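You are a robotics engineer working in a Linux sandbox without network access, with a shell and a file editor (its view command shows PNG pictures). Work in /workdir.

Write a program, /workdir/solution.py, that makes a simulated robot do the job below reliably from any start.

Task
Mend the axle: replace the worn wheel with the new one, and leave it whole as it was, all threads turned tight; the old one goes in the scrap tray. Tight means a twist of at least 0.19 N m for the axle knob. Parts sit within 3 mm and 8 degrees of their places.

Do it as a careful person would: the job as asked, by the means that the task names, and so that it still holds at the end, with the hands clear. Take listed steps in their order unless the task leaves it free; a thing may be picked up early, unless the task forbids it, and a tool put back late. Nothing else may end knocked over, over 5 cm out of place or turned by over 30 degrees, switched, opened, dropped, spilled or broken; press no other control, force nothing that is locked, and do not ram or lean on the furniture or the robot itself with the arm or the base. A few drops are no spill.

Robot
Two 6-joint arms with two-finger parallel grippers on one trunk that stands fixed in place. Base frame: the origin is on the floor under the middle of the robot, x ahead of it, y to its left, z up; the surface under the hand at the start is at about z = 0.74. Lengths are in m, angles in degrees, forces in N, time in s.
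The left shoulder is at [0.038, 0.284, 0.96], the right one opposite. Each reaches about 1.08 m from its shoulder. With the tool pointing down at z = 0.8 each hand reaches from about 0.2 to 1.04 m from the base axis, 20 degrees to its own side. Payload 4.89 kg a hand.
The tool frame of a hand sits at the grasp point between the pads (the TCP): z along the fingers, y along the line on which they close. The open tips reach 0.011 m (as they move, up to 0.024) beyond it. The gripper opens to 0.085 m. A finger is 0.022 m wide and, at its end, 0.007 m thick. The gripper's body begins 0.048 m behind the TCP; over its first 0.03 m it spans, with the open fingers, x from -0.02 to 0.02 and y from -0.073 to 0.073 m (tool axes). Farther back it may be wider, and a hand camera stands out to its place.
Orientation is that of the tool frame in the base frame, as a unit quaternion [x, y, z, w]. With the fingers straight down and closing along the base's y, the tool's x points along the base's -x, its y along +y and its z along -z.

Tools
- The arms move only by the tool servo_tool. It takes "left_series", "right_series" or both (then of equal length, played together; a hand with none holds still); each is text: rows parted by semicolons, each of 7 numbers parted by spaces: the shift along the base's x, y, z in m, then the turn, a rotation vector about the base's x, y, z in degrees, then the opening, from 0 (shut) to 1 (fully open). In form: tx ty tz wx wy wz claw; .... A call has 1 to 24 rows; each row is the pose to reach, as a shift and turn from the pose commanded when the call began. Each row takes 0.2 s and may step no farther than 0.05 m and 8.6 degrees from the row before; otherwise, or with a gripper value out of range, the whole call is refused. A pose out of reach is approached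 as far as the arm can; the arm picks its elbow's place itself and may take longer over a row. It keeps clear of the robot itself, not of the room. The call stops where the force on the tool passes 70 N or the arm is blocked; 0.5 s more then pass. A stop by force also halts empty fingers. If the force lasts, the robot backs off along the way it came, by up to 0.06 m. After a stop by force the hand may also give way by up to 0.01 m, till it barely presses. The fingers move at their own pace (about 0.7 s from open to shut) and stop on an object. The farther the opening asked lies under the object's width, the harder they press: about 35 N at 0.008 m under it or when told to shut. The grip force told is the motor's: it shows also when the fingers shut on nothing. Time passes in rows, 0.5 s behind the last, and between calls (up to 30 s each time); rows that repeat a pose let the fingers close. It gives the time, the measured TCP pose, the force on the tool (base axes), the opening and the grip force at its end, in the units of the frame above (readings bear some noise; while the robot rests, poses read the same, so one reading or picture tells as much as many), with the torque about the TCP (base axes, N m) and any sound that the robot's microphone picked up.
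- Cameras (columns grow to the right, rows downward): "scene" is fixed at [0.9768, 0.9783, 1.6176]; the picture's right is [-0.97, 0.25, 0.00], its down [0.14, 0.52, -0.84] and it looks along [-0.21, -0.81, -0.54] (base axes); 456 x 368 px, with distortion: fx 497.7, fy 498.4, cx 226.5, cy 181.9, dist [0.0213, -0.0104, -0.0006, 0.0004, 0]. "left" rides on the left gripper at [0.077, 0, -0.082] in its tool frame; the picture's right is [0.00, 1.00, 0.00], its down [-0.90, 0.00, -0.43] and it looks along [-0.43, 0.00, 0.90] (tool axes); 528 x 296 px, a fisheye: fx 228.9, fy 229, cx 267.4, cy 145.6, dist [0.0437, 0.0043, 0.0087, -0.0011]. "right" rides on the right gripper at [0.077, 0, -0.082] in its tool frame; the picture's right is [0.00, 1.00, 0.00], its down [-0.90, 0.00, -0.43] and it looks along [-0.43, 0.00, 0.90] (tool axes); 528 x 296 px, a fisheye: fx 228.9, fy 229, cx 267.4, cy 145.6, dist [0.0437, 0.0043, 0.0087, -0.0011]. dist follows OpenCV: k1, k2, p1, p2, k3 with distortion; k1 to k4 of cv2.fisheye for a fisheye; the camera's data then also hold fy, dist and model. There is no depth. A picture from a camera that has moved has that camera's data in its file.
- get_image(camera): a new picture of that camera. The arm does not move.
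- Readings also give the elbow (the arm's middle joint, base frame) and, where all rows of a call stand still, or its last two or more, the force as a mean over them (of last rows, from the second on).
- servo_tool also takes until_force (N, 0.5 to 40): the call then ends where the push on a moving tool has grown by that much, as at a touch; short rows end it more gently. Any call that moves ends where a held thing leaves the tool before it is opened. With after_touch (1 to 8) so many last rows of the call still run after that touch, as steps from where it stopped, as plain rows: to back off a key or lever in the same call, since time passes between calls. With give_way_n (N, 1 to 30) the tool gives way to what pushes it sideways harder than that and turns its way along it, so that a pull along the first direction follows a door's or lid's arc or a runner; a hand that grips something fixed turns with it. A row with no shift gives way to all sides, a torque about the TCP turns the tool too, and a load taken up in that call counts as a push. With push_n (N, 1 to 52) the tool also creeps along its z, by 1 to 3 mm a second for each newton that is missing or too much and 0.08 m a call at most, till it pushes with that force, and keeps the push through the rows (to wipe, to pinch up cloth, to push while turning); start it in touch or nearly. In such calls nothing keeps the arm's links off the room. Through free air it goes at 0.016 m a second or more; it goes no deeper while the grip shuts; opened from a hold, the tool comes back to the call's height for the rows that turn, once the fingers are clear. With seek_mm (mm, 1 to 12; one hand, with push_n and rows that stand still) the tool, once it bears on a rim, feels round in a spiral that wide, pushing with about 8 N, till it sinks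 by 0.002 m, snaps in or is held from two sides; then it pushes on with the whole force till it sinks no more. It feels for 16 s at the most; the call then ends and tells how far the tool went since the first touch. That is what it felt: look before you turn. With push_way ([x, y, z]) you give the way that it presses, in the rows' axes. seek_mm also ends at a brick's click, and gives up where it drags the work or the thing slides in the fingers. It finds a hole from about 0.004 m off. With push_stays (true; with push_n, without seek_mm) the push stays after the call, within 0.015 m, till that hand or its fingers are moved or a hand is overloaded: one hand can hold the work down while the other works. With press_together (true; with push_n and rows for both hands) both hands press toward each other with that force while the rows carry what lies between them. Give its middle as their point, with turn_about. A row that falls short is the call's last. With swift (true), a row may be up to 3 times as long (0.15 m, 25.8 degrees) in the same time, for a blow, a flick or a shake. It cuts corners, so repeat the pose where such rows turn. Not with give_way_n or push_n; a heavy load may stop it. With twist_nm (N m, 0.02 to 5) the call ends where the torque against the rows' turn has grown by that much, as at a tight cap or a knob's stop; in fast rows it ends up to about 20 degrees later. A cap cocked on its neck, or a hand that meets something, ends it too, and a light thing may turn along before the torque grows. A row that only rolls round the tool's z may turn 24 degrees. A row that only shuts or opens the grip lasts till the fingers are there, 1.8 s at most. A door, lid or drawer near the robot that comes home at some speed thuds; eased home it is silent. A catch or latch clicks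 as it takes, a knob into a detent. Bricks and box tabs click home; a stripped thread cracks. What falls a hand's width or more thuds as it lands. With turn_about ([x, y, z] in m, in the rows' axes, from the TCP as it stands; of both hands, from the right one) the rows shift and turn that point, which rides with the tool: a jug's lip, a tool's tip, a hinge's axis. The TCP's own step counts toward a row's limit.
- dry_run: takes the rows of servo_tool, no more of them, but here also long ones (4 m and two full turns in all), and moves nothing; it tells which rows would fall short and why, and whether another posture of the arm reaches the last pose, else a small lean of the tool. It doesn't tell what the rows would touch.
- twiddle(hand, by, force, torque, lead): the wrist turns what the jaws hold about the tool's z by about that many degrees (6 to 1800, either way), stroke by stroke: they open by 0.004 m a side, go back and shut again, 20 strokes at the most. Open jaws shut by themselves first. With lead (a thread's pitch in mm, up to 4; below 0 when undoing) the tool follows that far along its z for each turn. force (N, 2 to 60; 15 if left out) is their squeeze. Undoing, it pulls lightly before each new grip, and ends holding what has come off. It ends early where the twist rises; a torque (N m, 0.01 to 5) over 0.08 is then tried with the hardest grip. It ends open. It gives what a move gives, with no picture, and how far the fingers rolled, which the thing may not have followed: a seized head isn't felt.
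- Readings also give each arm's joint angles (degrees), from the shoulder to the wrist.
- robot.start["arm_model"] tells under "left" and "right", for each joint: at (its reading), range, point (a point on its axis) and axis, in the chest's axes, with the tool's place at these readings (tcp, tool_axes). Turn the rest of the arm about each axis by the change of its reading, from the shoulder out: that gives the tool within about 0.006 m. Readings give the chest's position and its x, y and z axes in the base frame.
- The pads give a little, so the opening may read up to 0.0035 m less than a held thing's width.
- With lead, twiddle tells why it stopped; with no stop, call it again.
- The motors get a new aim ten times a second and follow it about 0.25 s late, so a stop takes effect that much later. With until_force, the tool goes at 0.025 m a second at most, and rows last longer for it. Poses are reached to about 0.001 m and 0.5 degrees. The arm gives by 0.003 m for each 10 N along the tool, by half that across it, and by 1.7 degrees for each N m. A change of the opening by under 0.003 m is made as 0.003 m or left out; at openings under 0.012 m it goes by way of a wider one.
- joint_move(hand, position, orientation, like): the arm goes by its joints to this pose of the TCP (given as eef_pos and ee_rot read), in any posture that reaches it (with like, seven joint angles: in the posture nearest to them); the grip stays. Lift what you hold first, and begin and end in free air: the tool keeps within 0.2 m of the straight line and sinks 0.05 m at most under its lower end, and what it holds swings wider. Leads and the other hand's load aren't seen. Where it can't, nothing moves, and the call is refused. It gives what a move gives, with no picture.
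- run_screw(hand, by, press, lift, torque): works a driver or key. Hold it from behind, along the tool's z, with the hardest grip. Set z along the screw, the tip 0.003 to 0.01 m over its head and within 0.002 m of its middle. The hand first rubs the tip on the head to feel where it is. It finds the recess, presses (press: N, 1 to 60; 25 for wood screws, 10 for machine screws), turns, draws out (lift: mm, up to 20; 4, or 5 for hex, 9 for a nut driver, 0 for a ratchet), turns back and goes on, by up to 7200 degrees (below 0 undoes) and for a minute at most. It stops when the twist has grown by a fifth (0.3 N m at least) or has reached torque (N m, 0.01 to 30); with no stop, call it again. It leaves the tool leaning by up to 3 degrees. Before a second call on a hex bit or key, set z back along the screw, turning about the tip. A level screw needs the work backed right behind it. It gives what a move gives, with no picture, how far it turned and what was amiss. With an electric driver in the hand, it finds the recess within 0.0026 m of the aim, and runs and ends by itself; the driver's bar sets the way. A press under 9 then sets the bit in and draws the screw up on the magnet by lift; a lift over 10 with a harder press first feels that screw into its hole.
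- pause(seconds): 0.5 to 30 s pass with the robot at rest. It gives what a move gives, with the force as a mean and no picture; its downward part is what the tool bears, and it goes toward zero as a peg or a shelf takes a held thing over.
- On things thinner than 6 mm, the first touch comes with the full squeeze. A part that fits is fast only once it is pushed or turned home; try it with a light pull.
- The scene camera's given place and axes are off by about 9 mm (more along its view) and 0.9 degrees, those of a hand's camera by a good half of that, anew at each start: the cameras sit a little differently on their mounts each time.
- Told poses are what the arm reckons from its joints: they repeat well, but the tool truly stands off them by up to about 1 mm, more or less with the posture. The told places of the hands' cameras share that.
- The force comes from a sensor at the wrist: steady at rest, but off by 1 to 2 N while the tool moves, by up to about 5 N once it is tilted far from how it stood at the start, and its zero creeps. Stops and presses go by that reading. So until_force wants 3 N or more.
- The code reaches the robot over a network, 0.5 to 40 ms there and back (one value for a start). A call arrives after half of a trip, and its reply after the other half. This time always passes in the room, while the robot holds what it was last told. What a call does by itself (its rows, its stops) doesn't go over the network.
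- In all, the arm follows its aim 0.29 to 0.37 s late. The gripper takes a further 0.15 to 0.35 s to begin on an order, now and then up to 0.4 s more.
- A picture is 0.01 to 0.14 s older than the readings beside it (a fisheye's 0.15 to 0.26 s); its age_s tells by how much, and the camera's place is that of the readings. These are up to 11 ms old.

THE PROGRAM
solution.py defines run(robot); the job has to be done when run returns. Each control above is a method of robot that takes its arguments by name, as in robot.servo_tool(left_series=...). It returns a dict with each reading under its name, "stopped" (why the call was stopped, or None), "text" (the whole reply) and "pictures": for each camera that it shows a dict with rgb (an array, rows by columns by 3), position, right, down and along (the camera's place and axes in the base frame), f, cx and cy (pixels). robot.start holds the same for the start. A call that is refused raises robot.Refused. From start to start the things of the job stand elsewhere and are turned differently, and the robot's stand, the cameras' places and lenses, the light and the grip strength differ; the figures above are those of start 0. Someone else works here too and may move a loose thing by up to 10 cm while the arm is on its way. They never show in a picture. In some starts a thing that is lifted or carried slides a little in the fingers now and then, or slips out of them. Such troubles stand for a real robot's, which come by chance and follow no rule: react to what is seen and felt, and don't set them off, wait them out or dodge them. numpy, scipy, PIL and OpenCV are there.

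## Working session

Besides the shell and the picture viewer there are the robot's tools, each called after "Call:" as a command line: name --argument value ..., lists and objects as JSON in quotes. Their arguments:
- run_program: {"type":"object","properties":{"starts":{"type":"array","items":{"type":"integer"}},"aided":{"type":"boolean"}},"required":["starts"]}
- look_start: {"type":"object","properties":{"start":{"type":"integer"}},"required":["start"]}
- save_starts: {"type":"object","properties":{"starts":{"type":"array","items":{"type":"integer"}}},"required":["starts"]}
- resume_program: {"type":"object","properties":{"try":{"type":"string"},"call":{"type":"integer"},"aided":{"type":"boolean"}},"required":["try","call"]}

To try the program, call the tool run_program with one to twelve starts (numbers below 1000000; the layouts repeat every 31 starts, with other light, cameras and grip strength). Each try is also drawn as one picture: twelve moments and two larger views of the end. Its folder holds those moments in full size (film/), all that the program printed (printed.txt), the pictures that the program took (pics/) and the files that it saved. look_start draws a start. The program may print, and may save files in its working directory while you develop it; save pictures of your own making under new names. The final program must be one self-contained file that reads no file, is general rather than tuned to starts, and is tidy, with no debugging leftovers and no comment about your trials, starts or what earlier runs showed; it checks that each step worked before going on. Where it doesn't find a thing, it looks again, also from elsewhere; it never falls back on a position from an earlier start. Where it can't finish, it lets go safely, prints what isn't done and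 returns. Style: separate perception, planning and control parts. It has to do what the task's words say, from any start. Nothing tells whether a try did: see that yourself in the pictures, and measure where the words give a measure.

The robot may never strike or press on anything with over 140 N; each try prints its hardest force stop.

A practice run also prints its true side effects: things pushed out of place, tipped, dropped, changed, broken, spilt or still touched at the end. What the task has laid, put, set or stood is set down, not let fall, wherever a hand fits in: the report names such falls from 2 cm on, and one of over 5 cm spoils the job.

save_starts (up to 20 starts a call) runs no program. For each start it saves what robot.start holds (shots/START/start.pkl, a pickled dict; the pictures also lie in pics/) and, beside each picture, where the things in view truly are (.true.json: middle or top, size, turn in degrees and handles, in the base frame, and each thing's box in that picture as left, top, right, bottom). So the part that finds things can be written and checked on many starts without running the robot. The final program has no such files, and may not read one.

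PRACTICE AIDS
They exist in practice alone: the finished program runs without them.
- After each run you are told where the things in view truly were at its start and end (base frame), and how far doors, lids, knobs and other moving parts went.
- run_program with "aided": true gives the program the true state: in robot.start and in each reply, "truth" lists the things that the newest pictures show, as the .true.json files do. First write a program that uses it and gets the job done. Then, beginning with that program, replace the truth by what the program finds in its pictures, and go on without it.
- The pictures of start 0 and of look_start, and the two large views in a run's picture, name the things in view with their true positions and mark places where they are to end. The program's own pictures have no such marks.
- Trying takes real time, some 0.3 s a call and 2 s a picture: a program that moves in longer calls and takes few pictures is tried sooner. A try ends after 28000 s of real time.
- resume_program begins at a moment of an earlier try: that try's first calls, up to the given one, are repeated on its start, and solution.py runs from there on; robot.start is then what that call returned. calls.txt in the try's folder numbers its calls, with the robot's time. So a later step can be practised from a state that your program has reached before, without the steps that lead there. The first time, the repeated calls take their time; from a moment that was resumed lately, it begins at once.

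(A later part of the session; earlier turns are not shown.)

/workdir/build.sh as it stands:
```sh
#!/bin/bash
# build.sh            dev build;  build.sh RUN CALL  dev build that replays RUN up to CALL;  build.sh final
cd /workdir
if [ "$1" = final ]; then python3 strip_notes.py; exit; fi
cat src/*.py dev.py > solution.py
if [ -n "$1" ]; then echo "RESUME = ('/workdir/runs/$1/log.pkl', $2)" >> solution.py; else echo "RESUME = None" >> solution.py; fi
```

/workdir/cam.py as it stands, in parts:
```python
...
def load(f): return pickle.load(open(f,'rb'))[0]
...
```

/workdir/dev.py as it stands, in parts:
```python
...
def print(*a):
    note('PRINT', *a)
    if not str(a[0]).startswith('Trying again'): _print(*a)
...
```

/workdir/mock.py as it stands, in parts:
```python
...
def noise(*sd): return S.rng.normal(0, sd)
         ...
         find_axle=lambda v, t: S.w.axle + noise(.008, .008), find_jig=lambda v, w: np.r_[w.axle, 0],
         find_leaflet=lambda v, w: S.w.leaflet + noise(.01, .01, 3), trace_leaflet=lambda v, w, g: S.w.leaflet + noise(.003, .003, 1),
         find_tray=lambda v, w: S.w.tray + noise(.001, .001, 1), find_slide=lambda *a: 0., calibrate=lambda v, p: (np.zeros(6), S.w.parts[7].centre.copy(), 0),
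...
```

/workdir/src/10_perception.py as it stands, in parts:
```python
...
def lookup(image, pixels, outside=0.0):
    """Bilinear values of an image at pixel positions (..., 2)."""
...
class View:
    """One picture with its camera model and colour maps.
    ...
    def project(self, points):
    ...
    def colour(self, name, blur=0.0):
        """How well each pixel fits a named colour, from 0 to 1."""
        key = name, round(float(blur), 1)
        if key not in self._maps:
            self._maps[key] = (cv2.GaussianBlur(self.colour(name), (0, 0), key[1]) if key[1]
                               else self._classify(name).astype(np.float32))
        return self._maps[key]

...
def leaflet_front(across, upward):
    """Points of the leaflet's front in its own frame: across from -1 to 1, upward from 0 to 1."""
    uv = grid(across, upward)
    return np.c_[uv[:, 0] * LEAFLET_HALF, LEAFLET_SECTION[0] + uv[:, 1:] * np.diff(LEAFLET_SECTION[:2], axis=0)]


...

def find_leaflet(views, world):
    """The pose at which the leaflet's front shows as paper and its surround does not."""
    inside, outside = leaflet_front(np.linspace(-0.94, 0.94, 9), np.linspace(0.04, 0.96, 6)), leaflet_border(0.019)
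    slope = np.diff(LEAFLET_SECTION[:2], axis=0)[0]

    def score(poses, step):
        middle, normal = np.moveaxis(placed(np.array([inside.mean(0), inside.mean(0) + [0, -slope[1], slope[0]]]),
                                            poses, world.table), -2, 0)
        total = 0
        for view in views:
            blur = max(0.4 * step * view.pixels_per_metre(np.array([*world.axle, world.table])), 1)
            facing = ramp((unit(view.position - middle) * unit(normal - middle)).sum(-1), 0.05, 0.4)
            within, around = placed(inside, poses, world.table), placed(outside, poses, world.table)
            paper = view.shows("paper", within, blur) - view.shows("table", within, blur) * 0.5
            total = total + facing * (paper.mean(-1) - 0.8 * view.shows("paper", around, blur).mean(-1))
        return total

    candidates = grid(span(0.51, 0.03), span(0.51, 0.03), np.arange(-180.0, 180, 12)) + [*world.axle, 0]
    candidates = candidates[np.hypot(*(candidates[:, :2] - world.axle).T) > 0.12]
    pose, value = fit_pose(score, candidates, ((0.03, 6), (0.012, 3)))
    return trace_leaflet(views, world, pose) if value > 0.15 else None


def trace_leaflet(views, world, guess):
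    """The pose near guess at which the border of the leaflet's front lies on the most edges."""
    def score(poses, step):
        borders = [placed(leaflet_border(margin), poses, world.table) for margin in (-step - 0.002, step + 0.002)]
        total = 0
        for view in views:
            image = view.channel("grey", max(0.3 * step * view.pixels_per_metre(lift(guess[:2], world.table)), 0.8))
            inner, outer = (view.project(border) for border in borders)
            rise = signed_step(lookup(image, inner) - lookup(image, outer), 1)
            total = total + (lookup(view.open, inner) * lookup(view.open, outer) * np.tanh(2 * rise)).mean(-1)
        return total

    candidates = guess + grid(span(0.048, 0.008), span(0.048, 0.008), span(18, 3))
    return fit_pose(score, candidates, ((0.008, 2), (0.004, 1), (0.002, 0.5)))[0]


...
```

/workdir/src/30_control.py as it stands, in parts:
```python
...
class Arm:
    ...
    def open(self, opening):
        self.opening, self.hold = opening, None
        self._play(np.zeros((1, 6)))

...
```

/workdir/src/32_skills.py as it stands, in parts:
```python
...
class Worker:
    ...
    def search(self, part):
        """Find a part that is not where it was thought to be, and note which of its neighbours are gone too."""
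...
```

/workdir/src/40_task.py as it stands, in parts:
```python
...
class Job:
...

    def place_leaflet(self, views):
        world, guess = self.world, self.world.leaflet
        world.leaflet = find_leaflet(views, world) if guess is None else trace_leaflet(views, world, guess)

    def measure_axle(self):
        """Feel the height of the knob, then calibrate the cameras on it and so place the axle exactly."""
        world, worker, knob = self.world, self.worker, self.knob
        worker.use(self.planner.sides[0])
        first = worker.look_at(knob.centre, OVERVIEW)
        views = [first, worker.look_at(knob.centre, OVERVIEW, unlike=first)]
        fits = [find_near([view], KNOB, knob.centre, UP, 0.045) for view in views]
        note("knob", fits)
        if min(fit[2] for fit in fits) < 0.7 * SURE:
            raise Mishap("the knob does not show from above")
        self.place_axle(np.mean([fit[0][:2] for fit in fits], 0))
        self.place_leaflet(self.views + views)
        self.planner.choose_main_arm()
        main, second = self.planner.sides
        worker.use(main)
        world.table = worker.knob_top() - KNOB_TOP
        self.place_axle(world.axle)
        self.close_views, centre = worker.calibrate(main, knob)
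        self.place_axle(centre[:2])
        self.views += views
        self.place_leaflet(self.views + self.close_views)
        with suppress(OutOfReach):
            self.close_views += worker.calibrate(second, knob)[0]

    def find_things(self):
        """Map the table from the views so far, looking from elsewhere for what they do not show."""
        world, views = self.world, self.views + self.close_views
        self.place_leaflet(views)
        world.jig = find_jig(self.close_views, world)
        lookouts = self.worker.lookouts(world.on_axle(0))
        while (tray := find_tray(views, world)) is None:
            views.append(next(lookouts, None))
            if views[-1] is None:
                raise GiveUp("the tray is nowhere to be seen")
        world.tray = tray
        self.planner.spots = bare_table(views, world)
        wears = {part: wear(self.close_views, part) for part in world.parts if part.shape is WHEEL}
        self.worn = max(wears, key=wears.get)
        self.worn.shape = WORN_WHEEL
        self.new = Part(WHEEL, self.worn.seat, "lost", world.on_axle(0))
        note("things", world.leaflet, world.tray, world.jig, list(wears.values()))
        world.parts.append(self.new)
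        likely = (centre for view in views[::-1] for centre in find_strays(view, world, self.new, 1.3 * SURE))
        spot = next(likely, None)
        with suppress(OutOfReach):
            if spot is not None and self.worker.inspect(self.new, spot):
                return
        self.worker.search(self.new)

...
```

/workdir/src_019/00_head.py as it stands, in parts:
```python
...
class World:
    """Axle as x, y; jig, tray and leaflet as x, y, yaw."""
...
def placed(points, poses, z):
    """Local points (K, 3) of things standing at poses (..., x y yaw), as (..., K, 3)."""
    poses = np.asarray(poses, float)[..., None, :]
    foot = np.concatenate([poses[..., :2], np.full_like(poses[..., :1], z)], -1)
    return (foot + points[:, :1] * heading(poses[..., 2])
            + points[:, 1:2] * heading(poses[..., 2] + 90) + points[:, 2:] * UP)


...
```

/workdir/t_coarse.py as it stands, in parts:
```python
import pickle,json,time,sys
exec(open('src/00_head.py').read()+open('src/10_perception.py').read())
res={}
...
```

```bash
cd /workdir && python3 - <<'EOF'
def sub(path, old, new):
    s = open(path).read()
    assert s.count(old) == 1, (path, old, s.count(old))
    open(path, "w").write(s.replace(old, new))
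sub("src/10_perception.py",
'''def find_leaflet(views, world):
    """The pose at which the leaflet's front shows as paper and its surround does not."""
''',
'''def find_leaflet(views, world):
    """The leaflet's pose, traced from where it was thought to be and from a fresh guess; None if it does not show."""
    guesses = [guess for guess in (world.leaflet, guess_leaflet(views, world)) if guess is not None]
    fits = [trace_leaflet(views, world, guess) for guess in guesses]
    return max(fits, key=lambda fit: fit[1])[0] if fits else None


def guess_leaflet(views, world):
    """The pose at which the leaflet's front shows as paper and its surround does not, or None."""
''')
sub("src/10_perception.py", "    return trace_leaflet(views, world, pose) if value > 0.15 else None\n", "    return pose if value > 0.25 else None\n")
sub("src/10_perception.py", "lies on the most edges.", "lies on the most edges, and its score.")
sub("src/10_perception.py", "((0.008, 2), (0.004, 1), (0.002, 0.5)))[0]", "((0.008, 2), (0.004, 1), (0.002, 0.5)))")
sub("src/40_task.py",
'''    def place_leaflet(self, views):
        world, guess = self.world, self.world.leaflet
        world.leaflet = find_leaflet(views, world) if guess is None else trace_leaflet(views, world, guess)

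''', '')
sub("src/40_task.py", "        self.place_leaflet(self.views + views)\n", "        world.leaflet = find_leaflet(self.views + views, world)\n")
sub("src/40_task.py", "        self.place_leaflet(self.views + self.close_views)\n", "        world.leaflet = find_leaflet(self.views + self.close_views, world)\n")
sub("src/40_task.py", "        self.place_leaflet(views)\n", "        world.leaflet = find_leaflet(views, world)\n")
sub("mock.py", "find_leaflet=lambda v, w: S.w.leaflet + noise(.01, .01, 3), trace_leaflet=lambda v, w, g: S.w.leaflet + noise(.003, .003, 1),",
    "find_leaflet=lambda v, w: S.w.leaflet + (noise(.01, .01, 3) if len(v) < 5 else noise(.003, .003, 1)),")
EOF
cat > t_leaf3.py <<'EOF'
import pickle,glob,time,sys,re
exec(''.join(open(f).read() for f in sorted(glob.glob('src/[01]*.py'))))
Ls=pickle.load(open('layouts.pkl','rb')); corners=leaflet_front((-1,1),(0,1))
for f in sorted(glob.glob('runs/01[679]*/log.pkl'))[int(sys.argv[1])::2]:
    k=int(re.search(r'start(\d+)',f).group(1)); l=Ls[k%31]; log=pickle.load(open(f,'rb'))
    pics=list(log[0][2]['pictures'].values())+[list(r['pictures'].values())[0] for n,_,r in log if n=='get_image'][:8]
    views=[View(p) for p in pics]; w=World(axle=np.array(l['axle'])); out=[]
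    for n in (3,5,11):
        t0=time.process_time(); g=guess_leaflet(views[:n],w); w.leaflet=find_leaflet(views[:n],w)
        out.append('%.3f/%.3f'%tuple(np.linalg.norm(placed(corners,q,0)-placed(corners,l['leaflet'],0),axis=1).max() for q in (g,w.leaflet)))
    print(k,*out,'%.0fs'%(time.process_time()-t0),flush=True)
EOF
export OMP_NUM_THREADS=1 OPENBLAS_NUM_THREADS=1; (timeout 570 python3 t_leaf3.py 0 > m0.txt 2>&1 &  timeout 570 python3 t_leaf3.py 1 > m1.txt 2>&1; wait); paste m0.txt m1.txt
```

```text
62 0.054/0.043 0.049/0.010 0.040/0.006 23s	63 0.011/0.009 0.011/0.009 0.011/0.005 25s
64 0.012/0.005 0.035/0.004 0.011/0.002 21s	65 0.014/0.018 0.014/0.003 0.011/0.003 22s
66 0.014/0.012 0.006/0.012 0.006/0.002 23s	67 0.014/0.014 0.014/0.008 0.018/0.001 22s
68 0.013/0.022 0.013/0.012 0.005/0.007 19s	69 0.049/0.009 0.015/0.006 0.026/0.006 20s
70 0.011/0.055 0.035/0.007 0.020/0.007 21s	71 0.016/0.014 0.006/0.012 0.008/0.008 21s
72 0.013/0.006 0.006/0.006 0.006/0.006 21s	73 0.014/0.007 0.010/0.014 0.010/0.012 20s
72 0.013/0.006 0.006/0.004 0.006/0.004 20s	74 0.011/0.043 0.014/0.013 0.022/0.012 19s
75 0.021/0.010 0.019/0.004 0.014/0.002 13s	76 0.024/0.008 0.022/0.009 0.007/0.010 14s
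77 0.006/0.011 0.012/0.010 0.015/0.010 13s	78 0.027/0.008 0.007/0.011 0.005/0.008 13s
79 0.019/0.024 0.007/0.007 0.007/0.007 13s	80 0.015/0.019 0.003/0.017 0.009/0.005 14s
81 0.035/0.007 0.003/0.005 0.003/0.008 13s	82 0.009/0.011 0.014/0.009 0.014/0.016 15s
83 0.041/0.016 0.010/0.018 0.010/0.020 14s	Traceback (most recent call last):
100 0.100/0.005 0.030/0.006 0.011/0.003 14s	  File "/workdir/t_leaf3.py", line 10, in <module>
109 0.007/0.023 0.010/0.008 0.005/0.009 14s	    out.append('%.3f/%.3f'%tuple(np.linalg.norm(placed(corners,q,0)-placed(corners,l['leaflet'],0),axis=1).max() for q in (g,w.leaflet)))
116 0.022/0.015 0.009/0.011 0.009/0.008 14s	                           ~~~~~^^^^^^^^^^^^^^^^^^^^^^^^^^^^^^^^^^^^^^^^^^^^^^^^^^^^^^^^^^^^^^^^^^^^^^^^^^^^^^^^^^^^^^^^^^^^^^^^^^^^^^^^
93 0.017/0.008 0.017/0.014 0.015/0.006 14s	  File "/workdir/t_leaf3.py", line 10, in <genexpr>
95 0.023/0.012 0.011/0.014 0.011/0.006 14s	    out.append('%.3f/%.3f'%tuple(np.linalg.norm(placed(corners,q,0)-placed(corners,l['leaflet'],0),axis=1).max() for q in (g,w.leaflet)))
	                                                ~~~~~~^^^^^^^^^^^^^
	  File "<string>", line 149, in placed
	IndexError: too many indices for array: array is 0-dimensional, but 1 were indexed
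```

```bash
cd /workdir && cat > t_tmp.py <<'EOF'
import pickle,glob,time,sys,re
exec(''.join(open(f).read() for f in sorted(glob.glob('src/[01]*.py'))))
Ls=pickle.load(open('layouts.pkl','rb'))
_fit=fit_pose
def fit_pose(*a):
    r=_fit(*a); print('   ',np.round(r[0],3),round(r[1],2)); return r
log=pickle.load(open('runs/017_start84/log.pkl','rb')); l=Ls[22]; print(l['leaflet'])
pics=list(log[0][2]['pictures'].values())+[list(r['pictures'].values())[0] for n,_,r in log if n=='get_image'][:8]
views=[View(p) for p in pics]; w=World(axle=np.array(l['axle']))
for n in (3,5,11): print(n); w.leaflet=find_leaflet(views[:n],w)
rows=[]
for v,p in list(zip(views,pics))[:3]:
    im=p['rgb'][:,:,::-1].copy(); m=v.colour('paper')[...,None]; im2=(im*(1-.6*m)+.6*m*np.array([255,0,255])).astype(np.uint8)
    rows.append(cv2.resize(np.vstack([im,im2]),(int(im.shape[1]*250/im.shape[0]),500)))
cv2.imwrite('v/a.png',np.hstack(rows))
EOF
python3 t_tmp.py
```

```text
[0.576, -0.241, 72.0]
3
    [ 0.586 -0.27  72.   ] 0.55
    [ 0.568 -0.244 72.   ] 0.98
5
    [ 0.58  -0.348 60.   ] 0.27
    [ 0.572 -0.238 72.5  ] 1.48
    [ 0.548 -0.306 71.5  ] 1.08
11
    [ 1.036 -0.606 72.   ] 0.01
    [ 0.57 -0.24 72.5 ] 2.83
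```

View /workdir/v/a.png

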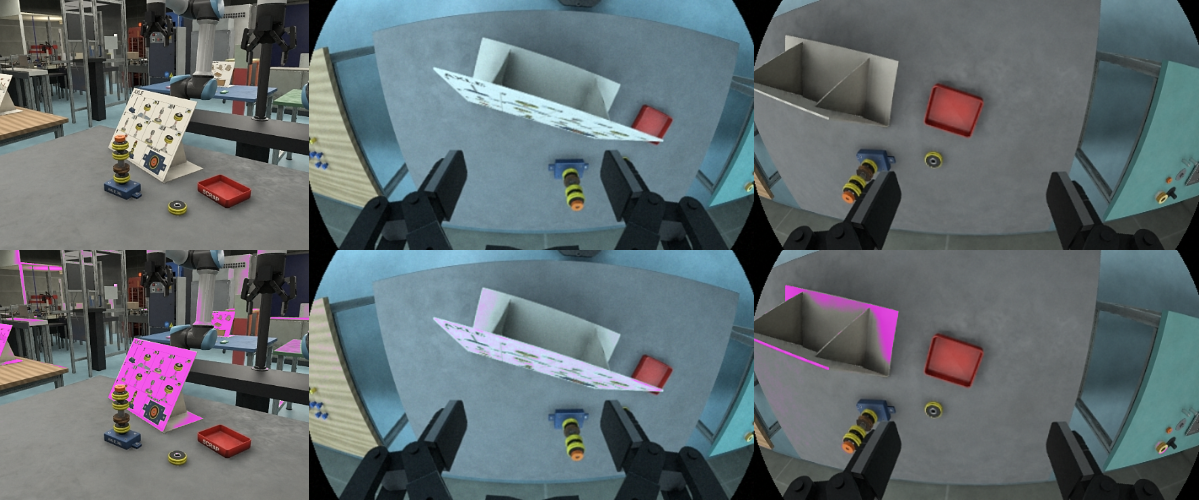

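```bash
cd /workdir && cat >> t_tmp.py <<'EOF'
for v,p in zip(views,pics):
    px=v.project(placed(leaflet_front(np.linspace(-.85,.85,40),np.linspace(.1,.9,25)),l['leaflet'],.74)); px=px[lookup(v.open,px)>.9]
    if len(px)<20: continue
    c=np.median(np.stack([lookup(v.rgb[...,k],px) for k in range(3)],-1),0); raw=np.median(np.stack([lookup(p['rgb'][...,k].astype(float),px) for k in range(3)],-1),0)
    print(len(px),np.round(c,2),raw.round(),(raw/c).round())
EOF
python3 t_tmp.py | tail -11
```

```text
    [ 0.57 -0.24 72.5 ] 2.83
1000 [1.72 1.66 1.59] [224. 217. 200.] [130. 131. 126.]
1000 [1.21 1.22 1.23] [181. 214. 220.] [150. 175. 179.]
867 [0.52 0.5  0.44] [54. 54. 48.] [105. 109. 110.]
225 [0.98 0.98 0.97] [183. 216. 220.] [187. 221. 226.]
894 [1.01 1.01 1.  ] [213. 251. 253.] [210. 247. 252.]
1000 [0.93 0.93 0.93] [186. 219. 225.] [200. 236. 242.]
198 [1.01 1.01 1.01] [206. 244. 251.] [205. 242. 249.]
29 [1.45 1.55 1.59] [214. 250. 253.] [147. 161. 159.]
349 [0.99 0.99 0.99] [192. 226. 232.] [194. 228. 234.]
722 [0.5  0.44 0.45] [ 92.  96. 100.] [185. 218. 224.]
```

```bash
cd /workdir && export OMP_NUM_THREADS=1 OPENBLAS_NUM_THREADS=1; python3 mock.py 0 3 && ./build.sh final && cp solution.py final_v2.py
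```

```text
0 ok 382 10s moved
1 ok 190 3s
2 ok 314 7s slip
undefined: set()
1892 lines
```

Call:
run_program --starts '[240,212,213,214,215,216,217,218,219,593,505,565]'

```text
start 240: the program ran to its end; ended at 830 s after 404 calls; force stops 0; side effects: none; picture: runs/027_start240/film.png
truly, at the start (base frame, m): wheel middle [0.85, -0.1, 0.789], turned 90.0 degrees; wheel middle [0.895, 0.157, 0.749], turned 34.0 degrees; long spacer middle [0.85, -0.1, 0.844], turned 90.0 degrees; wheel middle [0.85, -0.1, 0.867], turned 90.0 degrees; wheel middle [0.85, -0.1, 0.899], turned 90.0 degrees; axle knob middle [0.85, -0.1, 0.918], turned 90.0 degrees; worn wheel middle [0.85, -0.1, 0.821], turned 90.0 degrees; scrap tray top [0.712, 0.177, 0.744], turned 65.0 degrees; axle leaflet middle [0.641, -0.186, 0.873], turned 109.0 degrees; scrap tray middle [0.712, 0.177, 0.755], turned 65.0 degrees
truly, at the end (base frame, m): wheel middle [0.85, -0.1, 0.789], turned 90.0 degrees; wheel middle [0.85, -0.1, 0.821], turned 34.0 degrees; long spacer middle [0.85, -0.1, 0.844], turned 97.0 degrees; wheel middle [0.85, -0.1, 0.867], turned 90.0 degrees; short spacer middle [0.85, -0.1, 0.883], turned 75.0 degrees; wheel middle [0.85, -0.1, 0.899], turned 96.0 degrees; axle knob middle [0.85, -0.1, 0.918], turned -179.0 degrees; worn wheel middle [0.723, 0.17, 0.753], turned 111.0 degrees; scrap tray top [0.712, 0.177, 0.744], turned 65.0 degrees
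Trying again: the arm stopped on its way: stopped in row 5 (right hand): the held thing left the tool; the commanded pose is now the measured one
The axle is mended and the worn wheel is in the scrap tray.

start 212: the program did not end by itself; ended at 86 s after 49 calls; force stops 0; side effects: none; picture: runs/027_start212/film.png
truly, at the start (base frame, m): wheel middle [0.65, 0.15, 0.789], turned -90.0 degrees; wheel middle [0.539, 0.067, 0.749], turned 10.0 degrees; long spacer middle [0.65, 0.15, 0.844], turned -90.0 degrees; wheel middle [0.65, 0.15, 0.867], turned -90.0 degrees; short spacer middle [0.65, 0.15, 0.883], turned -90.0 degrees; wheel middle [0.65, 0.15, 0.899], turned -90.0 degrees; axle knob middle [0.65, 0.15, 0.918], turned -90.0 degrees; worn wheel middle [0.65, 0.15, 0.821], turned -90.0 degrees; scrap tray top [0.455, -0.107, 0.744], turned -106.0 degrees; scrap tray middle [0.455, -0.107, 0.755], turned -106.0 degrees
truly, at the end (base frame, m): wheel middle [0.65, 0.15, 0.789], turned -90.0 degrees; wheel middle [0.539, 0.067, 0.749], turned 10.0 degrees; long spacer middle [0.65, 0.15, 0.844], turned -90.0 degrees; wheel middle [0.65, 0.15, 0.867], turned -90.0 degrees; short spacer middle [0.65, 0.15, 0.883], turned -90.0 degrees; wheel middle [0.65, 0.15, 0.899], turned -90.0 degrees; axle knob middle [0.65, 0.15, 0.918], turned -90.0 degrees; worn wheel middle [0.65, 0.15, 0.821], turned -90.0 degrees; scrap tray top [0.455, -0.107, 0.744], turned -106.0 degrees; axle leaflet middle [0.892, 0.103, 0.873], turned -88.0 degrees

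start 213: the program did not end by itself; ended at 349 s after 174 calls; force stops 0; side effects: wa worn is still touched; picture: runs/027_start213/film.png
truly, at the start (base frame, m): wheel middle [0.7, 0.1, 0.789], turned -90.0 degrees; wheel middle [0.643, -0.026, 0.749], turned -138.0 degrees; long spacer middle [0.7, 0.1, 0.844], turned -90.0 degrees; wheel middle [0.7, 0.1, 0.867], turned -90.0 degrees; wheel middle [0.7, 0.1, 0.899], turned -90.0 degrees; axle knob middle [0.7, 0.1, 0.918], turned -90.0 degrees; worn wheel middle [0.7, 0.1, 0.821], turned -90.0 degrees; scrap tray top [0.638, -0.213, 0.744], turned -106.0 degrees; scrap tray middle [0.638, -0.213, 0.755], turned -106.0 degrees
truly, at the end (base frame, m): wheel middle [0.7, 0.1, 0.789], turned -90.0 degrees; wheel middle [0.643, -0.026, 0.749], turned -138.0 degrees; long spacer middle [0.475, 0.124, 0.754], turned -81.0 degrees; wheel middle [0.55, 0.025, 0.749], turned -105.0 degrees; short spacer middle [0.725, 0.25, 0.747], turned -67.0 degrees; axle knob middle [0.575, 0.125, 0.748], turned -37.0 degrees; worn wheel middle [0.648, -0.221, 0.823], turned -90.0 degrees; scrap tray top [0.638, -0.213, 0.744], turned -106.0 degrees; scrap tray middle [0.638, -0.213, 0.755], turned -106.0 degrees

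start 214: the program ran to its end; ended at 757 s after 374 calls; force stops 0; side effects: none; picture: runs/027_start214/film.png
truly, at the start (base frame, m): wheel middle [0.8, -0.2, 0.789], turned 90.0 degrees; wheel middle [0.918, -0.168, 0.749], turned -139.0 degrees; long spacer middle [0.8, -0.2, 0.844], turned 90.0 degrees; wheel middle [0.8, -0.2, 0.867], turned 90.0 degrees; wheel middle [0.8, -0.2, 0.899], turned 90.0 degrees; axle knob middle [0.8, -0.2, 0.918], turned 90.0 degrees; worn wheel middle [0.8, -0.2, 0.821], turned 90.0 degrees; scrap tray top [0.879, 0.089, 0.744], turned 94.0 degrees; axle leaflet middle [0.549, -0.241, 0.873], turned 81.0 degrees
truly, at the end (base frame, m): wheel middle [0.8, -0.2, 0.789], turned 90.0 degrees; wheel middle [0.8, -0.2, 0.821], turned -155.0 degrees; long spacer middle [0.8, -0.2, 0.844], turned 44.0 degrees; wheel middle [0.8, -0.2, 0.867], turned 90.0 degrees; wheel middle [0.8, -0.2, 0.899], turned 87.0 degrees; axle knob middle [0.8, -0.2, 0.918], turned 178.0 degrees; worn wheel middle [0.893, 0.09, 0.753], turned 172.0 degrees; scrap tray top [0.879, 0.089, 0.744], turned 94.0 degrees
Trying again: the wheel did not come up: stopped in row 15 (right hand): the held thing left the tool; the commanded pose is now the measured one
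The axle is mended and the worn wheel is in the scrap tray.

start 215: the program ran to its end; ended at 788 s after 379 calls; force stops 0; side effects: none; picture: runs/027_start215/film.png
truly, at the start (base frame, m): wheel middle [0.85, -0.15, 0.789], turned 90.0 degrees; short spacer middle [0.85, -0.15, 0.805], turned 90.0 degrees; wheel middle [0.94, -0.069, 0.749], turned 73.0 degrees; long spacer middle [0.85, -0.15, 0.844], turned 90.0 degrees; wheel middle [0.85, -0.15, 0.867], turned 90.0 degrees; short spacer middle [0.85, -0.15, 0.883], turned 90.0 degrees; wheel middle [0.85, -0.15, 0.899], turned 90.0 degrees; axle knob middle [0.85, -0.15, 0.918], turned 90.0 degrees; worn wheel middle [0.85, -0.15, 0.821], turned 90.0 degrees; scrap tray top [0.86, 0.141, 0.744], turned 54.0 degrees; axle leaflet middle [0.607, -0.111, 0.873], turned 97.0 degrees
truly, at the end (base frame, m): wheel middle [0.85, -0.15, 0.789], turned 90.0 degrees; short spacer middle [0.85, -0.15, 0.805], turned 90.0 degrees; wheel middle [0.85, -0.15, 0.821], turned 27.0 degrees; long spacer middle [0.85, -0.15, 0.844], turned 89.0 degrees; wheel middle [0.85, -0.15, 0.867], turned 84.0 degrees; short spacer middle [0.85, -0.15, 0.883], turned 89.0 degrees; wheel middle [0.85, -0.15, 0.899], turned 89.0 degrees; axle knob middle [0.85, -0.15, 0.918], turned 175.0 degrees; worn wheel middle [0.871, 0.134, 0.753], turned 107.0 degrees; scrap tray top [0.86, 0.141, 0.744], turned 54.0 degrees
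Trying again: the wheel did not come up: stopped in row 13 (right hand): the held thing left the tool; the commanded pose is now the measured one
The axle is mended and the worn wheel is in the scrap tray.

start 216: the program ran to its end; ended at 702 s after 367 calls; force stops 0; side effects: none; picture: runs/027_start216/film.png
truly, at the start (base frame, m): wheel middle [0.6, 0.1, 0.789], turned -90.0 degrees; wheel middle [0.551, -0.032, 0.749], turned -18.0 degrees; long spacer middle [0.6, 0.1, 0.844], turned -90.0 degrees; wheel middle [0.6, 0.1, 0.867], turned -90.0 degrees; wheel middle [0.6, 0.1, 0.899], turned -90.0 degrees; axle knob middle [0.6, 0.1, 0.918], turned -90.0 degrees; worn wheel middle [0.6, 0.1, 0.821], turned -90.0 degrees; scrap tray top [0.729, -0.146, 0.744], turned -83.0 degrees; axle leaflet middle [0.894, 0.225, 0.873], turned -102.0 degrees; scrap tray middle [0.729, -0.146, 0.755], turned -83.0 degrees
truly, at the end (base frame, m): wheel middle [0.6, 0.1, 0.789], turned -90.0 degrees; wheel middle [0.6, 0.1, 0.821], turned -48.0 degrees; long spacer middle [0.6, 0.1, 0.844], turned -83.0 degrees; wheel middle [0.6, 0.1, 0.867], turned -91.0 degrees; short spacer middle [0.601, 0.1, 0.883], turned -82.0 degrees; wheel middle [0.6, 0.1, 0.899], turned -90.0 degrees; axle knob middle [0.6, 0.1, 0.918], turned -5.0 degrees; worn wheel middle [0.744, -0.143, 0.753], turned -68.0 degrees; scrap tray top [0.729, -0.146, 0.744], turned -83.0 degrees
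The axle is mended and the worn wheel is in the scrap tray.

start 217: the program ran to its end; ended at 740 s after 359 calls; force stops 0; side effects: none; picture: runs/027_start217/film.png
truly, at the start (base frame, m): wheel middle [0.75, -0.15, 0.789], turned 90.0 degrees; wheel middle [0.705, -0.029, 0.749], turned -11.0 degrees; long spacer middle [0.75, -0.15, 0.844], turned 90.0 degrees; wheel middle [0.75, -0.15, 0.867], turned 90.0 degrees; wheel middle [0.75, -0.15, 0.899], turned 90.0 degrees; axle knob middle [0.75, -0.15, 0.918], turned 90.0 degrees; worn wheel middle [0.75, -0.15, 0.821], turned 90.0 degrees; scrap tray top [0.786, 0.145, 0.744], turned 28.0 degrees; axle leaflet middle [0.5, -0.033, 0.873], turned 106.0 degrees
truly, at the end (base frame, m): wheel middle [0.75, -0.15, 0.789], turned 90.0 degrees; short spacer middle [0.75, -0.15, 0.805], turned 90.0 degrees; wheel middle [0.75, -0.15, 0.821], turned 11.0 degrees; long spacer middle [0.75, -0.149, 0.844], turned 98.0 degrees; wheel middle [0.75, -0.149, 0.867], turned -147.0 degrees; short spacer middle [0.75, -0.15, 0.883], turned 88.0 degrees; wheel middle [0.75, -0.15, 0.899], turned 88.0 degrees; axle knob middle [0.75, -0.15, 0.918], turned 178.0 degrees; worn wheel middle [0.792, 0.134, 0.753], turned 120.0 degrees; scrap tray top [0.786, 0.145, 0.744], turned 28.0 degrees
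The axle is mended and the worn wheel is in the scrap tray.

start 218: the program ran to its end; ended at 998 s after 539 calls; force stops 0; side effects: none; picture: runs/027_start218/film.png
truly, at the start (base frame, m): wheel middle [0.85, -0.2, 0.789], turned 90.0 degrees; wheel middle [0.957, -0.005, 0.749], turned 70.0 degrees; long spacer middle [0.85, -0.2, 0.844], turned 90.0 degrees; wheel middle [0.85, -0.2, 0.867], turned 90.0 degrees; wheel middle [0.85, -0.2, 0.899], turned 90.0 degrees; axle knob middle [0.85, -0.2, 0.918], turned 90.0 degrees; worn wheel middle [0.85, -0.2, 0.821], turned 90.0 degrees; scrap tray top [0.842, 0.149, 0.744], turned 68.0 degrees; axle leaflet middle [0.553, -0.297, 0.873], turned 101.0 degrees
truly, at the end (base frame, m): wheel middle [0.85, -0.2, 0.789], turned 90.0 degrees; wheel middle [0.851, -0.2, 0.821], turned 55.0 degrees; long spacer middle [0.889, -0.039, 0.754], turned 47.0 degrees; wheel middle [0.727, -0.276, 0.749], turned -129.0 degrees; short spacer middle [0.7, -0.076, 0.747], turned 104.0 degrees; wheel middle [0.775, -0.351, 0.749], turned 74.0 degrees; axle knob middle [0.725, -0.176, 0.748], turned 169.0 degrees; worn wheel middle [0.854, 0.144, 0.753], turned 99.0 degrees; scrap tray top [0.842, 0.149, 0.744], turned 68.0 degrees; axle leaflet middle [0.553, -0.297, 0.873], turned 101.0 degrees
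Trying again: the long spacer is not where it was
Trying again: the long spacer is not where it was
Trying again: the long spacer is not where it was
Trying again: the long spacer is not where it was
Stopped at putting the axle together: the long spacer is nowhere to be seen. Not done: putting the axle together, tightening the knob, checking the tray.

start 219: the program ran to its end; ended at 746 s after 381 calls; force stops 0; side effects: none; picture: runs/027_start219/film.png
truly, at the start (base frame, m): wheel middle [0.85, -0.05, 0.789], turned 90.0 degrees; wheel middle [0.987, 0.01, 0.749], turned -98.0 degrees; long spacer middle [0.85, -0.05, 0.844], turned 90.0 degrees; wheel middle [0.85, -0.05, 0.867], turned 90.0 degrees; wheel middle [0.85, -0.05, 0.899], turned 90.0 degrees; axle knob middle [0.85, -0.05, 0.918], turned 90.0 degrees; worn wheel middle [0.85, -0.05, 0.821], turned 90.0 degrees; scrap tray top [0.833, 0.244, 0.744], turned 121.0 degrees; axle leaflet middle [0.621, -0.016, 0.873], turned 89.0 degrees
truly, at the end (base frame, m): wheel middle [0.85, -0.05, 0.789], turned 90.0 degrees; wheel middle [0.851, -0.05, 0.821], turned -90.0 degrees; long spacer middle [0.85, -0.05, 0.844], turned 91.0 degrees; wheel middle [0.851, -0.05, 0.867], turned 90.0 degrees; short spacer middle [0.85, -0.05, 0.883], turned 81.0 degrees; wheel middle [0.85, -0.05, 0.899], turned 91.0 degrees; axle knob middle [0.85, -0.05, 0.918], turned 169.0 degrees; worn wheel middle [0.823, 0.238, 0.753], turned 44.0 degrees; scrap tray top [0.833, 0.244, 0.744], turned 121.0 degrees
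Trying again: the wheel is not where it was
The axle is mended and the worn wheel is in the scrap tray.

start 593: the program ran to its end; ended at 715 s after 357 calls; force stops 0; side effects: none; picture: runs/027_start593/film.png
truly, at the start (base frame, m): wheel middle [0.85, 0.15, 0.789], turned -90.0 degrees; wheel middle [0.701, 0.07, 0.749], turned -110.0 degrees; long spacer middle [0.85, 0.15, 0.844], turned -90.0 degrees; wheel middle [0.85, 0.15, 0.867], turned -90.0 degrees; wheel middle [0.85, 0.15, 0.899], turned -90.0 degrees; axle knob middle [0.85, 0.15, 0.918], turned -90.0 degrees; worn wheel middle [0.85, 0.15, 0.821], turned -90.0 degrees; scrap tray top [0.912, -0.144, 0.744], turned -62.0 degrees
truly, at the end (base frame, m): wheel middle [0.85, 0.15, 0.789], turned -90.0 degrees; wheel middle [0.85, 0.149, 0.821], turned -104.0 degrees; long spacer middle [0.849, 0.15, 0.844], turned -88.0 degrees; wheel middle [0.85, 0.149, 0.867], turned -88.0 degrees; short spacer middle [0.85, 0.149, 0.883], turned -90.0 degrees; wheel middle [0.85, 0.15, 0.899], turned -90.0 degrees; axle knob middle [0.85, 0.15, 0.918], turned -11.0 degrees; worn wheel middle [0.924, -0.139, 0.753], turned -90.0 degrees; scrap tray top [0.912, -0.144, 0.744], turned -62.0 degrees
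The axle is mended and the worn wheel is in the scrap tray.

start 505: the program ran to its end; ended at 789 s after 412 calls; force stops 0; side effects: none; picture: runs/027_start505/film.png
truly, at the start (base frame, m): wheel middle [0.85, 0.05, 0.789], turned -90.0 degrees; wheel middle [0.922, -0.076, 0.749], turned 174.0 degrees; long spacer middle [0.85, 0.05, 0.844], turned -90.0 degrees; wheel middle [0.85, 0.05, 0.867], turned -90.0 degrees; wheel middle [0.85, 0.05, 0.899], turned -90.0 degrees; axle knob middle [0.85, 0.05, 0.918], turned -90.0 degrees; worn wheel middle [0.85, 0.05, 0.821], turned -90.0 degrees; scrap tray top [0.671, -0.148, 0.744], turned -86.0 degrees; scrap tray middle [0.671, -0.148, 0.755], turned -86.0 degrees
truly, at the end (base frame, m): wheel middle [0.85, 0.05, 0.789], turned -90.0 degrees; wheel middle [0.851, 0.05, 0.821], turned 113.0 degrees; long spacer middle [0.85, 0.049, 0.844], turned -24.0 degrees; wheel middle [0.851, 0.05, 0.867], turned -91.0 degrees; short spacer middle [0.85, 0.05, 0.883], turned -82.0 degrees; wheel middle [0.85, 0.05, 0.899], turned -92.0 degrees; axle knob middle [0.85, 0.05, 0.918], turned -4.0 degrees; worn wheel middle [0.685, -0.147, 0.753], turned -105.0 degrees; scrap tray top [0.671, -0.148, 0.744], turned -86.0 degrees
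Trying again: the wheel did not come up: stopped in row 9 (left hand): the held thing left the tool; the commanded pose is now the measured one
Trying again: the arm stopped on its way: stopped in row 3 (left hand): the held thing left the tool; the commanded pose is now the measured one
Trying again: the long spacer is not where it was
The axle is mended and the worn wheel is in the scrap tray.

start 565: the program ran to its end; ended at 716 s after 361 calls; force stops 0; side effects: none; picture: runs/027_start565/film.png
truly, at the start (base frame, m): wheel middle [0.6, 0.1, 0.789], turned -90.0 degrees; wheel middle [0.378, -0.012, 0.749], turned 168.0 degrees; long spacer middle [0.6, 0.1, 0.844], turned -90.0 degrees; wheel middle [0.6, 0.1, 0.867], turned -90.0 degrees; wheel middle [0.6, 0.1, 0.899], turned -90.0 degrees; axle knob middle [0.6, 0.1, 0.918], turned -90.0 degrees; worn wheel middle [0.6, 0.1, 0.821], turned -90.0 degrees; scrap tray top [0.606, -0.103, 0.744], turned -174.0 degrees
truly, at the end (base frame, m): wheel middle [0.6, 0.1, 0.789], turned -90.0 degrees; wheel middle [0.601, 0.1, 0.821], turned -170.0 degrees; long spacer middle [0.601, 0.1, 0.844], turned -84.0 degrees; wheel middle [0.601, 0.099, 0.867], turned -93.0 degrees; short spacer middle [0.6, 0.099, 0.883], turned -83.0 degrees; wheel middle [0.6, 0.099, 0.899], turned -90.0 degrees; axle knob middle [0.6, 0.1, 0.918], turned -5.0 degrees; worn wheel middle [0.608, -0.118, 0.753], turned -158.0 degrees; scrap tray top [0.606, -0.103, 0.744], turned -174.0 degrees
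The axle is mended and the worn wheel is in the scrap tray.
```

```bash
cd /workdir && for s in 212 213; do echo == $s; cat runs/027_start$s/printed.txt; tail -3 runs/027_start$s/calls.txt; ls -la --time-style=full-iso runs/027_start$s | head -12; done; free -m; cat /sys/fs/cgroup/memory.max /sys/fs/cgroup/memory.peak /sys/fs/cgroup/memory.events 2>/dev/null; dmesg 2>/dev/null | tail; df -h /workdir /tmp | cat; du -sh runs shots; python3 -c "
import pickle; print(pickle.load(open('layouts.pkl','rb'))[26])"; ps aux --sort=-rss | head -5 | cut -c1-200
```

```text
== 212
47 84.8 s servo_tool
48 85.9 s pause
49 85.9 s get_image
total 1424
drwxr-xr-x  4 agent agent    4096 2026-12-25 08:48:26.987666502 +0000 .
drwxr-xr-x 84 agent agent    4096 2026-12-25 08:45:18.695659620 +0000 ..
-rw-r--r--  1 agent agent     933 1970-01-01 00:00:00.000000000 +0000 calls.txt
drwxr-xr-x  2 agent agent    4096 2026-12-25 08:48:26.587666487 +0000 film
-rw-r--r--  1 agent agent 1342557 1970-01-01 00:00:00.000000000 +0000 film.png
drwxr-xr-x  2 agent agent    4096 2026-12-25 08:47:29.258573359 +0000 pics
-rw-r--r--  1 agent agent       0 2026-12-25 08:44:12.965137339 +0000 printed.txt
-rw-r--r--  1 agent agent   90185 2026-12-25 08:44:12.347539466 +0000 solution.py
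== 213
172 347.5 s servo_tool
173 348.5 s pause
174 348.5 s get_image
total 1276
drwxr-xr-x  4 agent agent    4096 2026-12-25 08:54:13.115679152 +0000 .
drwxr-xr-x 84 agent agent    4096 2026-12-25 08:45:18.695659620 +0000 ..
-rw-r--r--  1 agent agent    3711 1970-01-01 00:00:00.000000000 +0000 calls.txt
drwxr-xr-x  2 agent agent    4096 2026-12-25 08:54:13.095679152 +0000 film
-rw-r--r--  1 agent agent 1189426 1970-01-01 00:00:00.000000000 +0000 film.png
drwxr-xr-x  2 agent agent    4096 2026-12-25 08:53:34.554889536 +0000 pics
-rw-r--r--  1 agent agent       0 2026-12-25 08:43:02.062618976 +0000 printed.txt
-rw-r--r--  1 agent agent   90185 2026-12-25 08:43:01.477344910 +0000 solution.py
               total        used        free      shared  buff/cache   available
Mem:            3984         361        3626          13         220        3623
Swap:              0           0           0
Filesystem      Size  Used Avail Use% Mounted on
/dev/vda        252G  4.4G   77G   6% /
/dev/vda        252G  4.4G   77G   6% /
2.5G	runs
272M	shots
{'axle': [0.65, 0.15], 'leaflet': [0.892, 0.103, -88.0], 'tray': [0.455, -0.107, -106.0], 'wheel': [0.539, 0.067, 0.749]}
USER       PID %CPU %MEM    VSZ   RSS TTY      STAT START   TIME COMMAND
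root         1  0.5  0.3  66200 13700 ?        S<Ll 01:30   2:32 /process_api --firecracker-init --addr 0.0.0.0:2024 --max-ws-buffer-size 32768 --block-local-connections --log-vsock-port 5002 --contro
agent     8128  0.0  0.1   7112  4228 ?        R    09:08   0:00 ps aux --sort=-rss
agent     8130  0.0  0.0   7696  3304 ?        S    09:08   0:00 cut -c1-200
```

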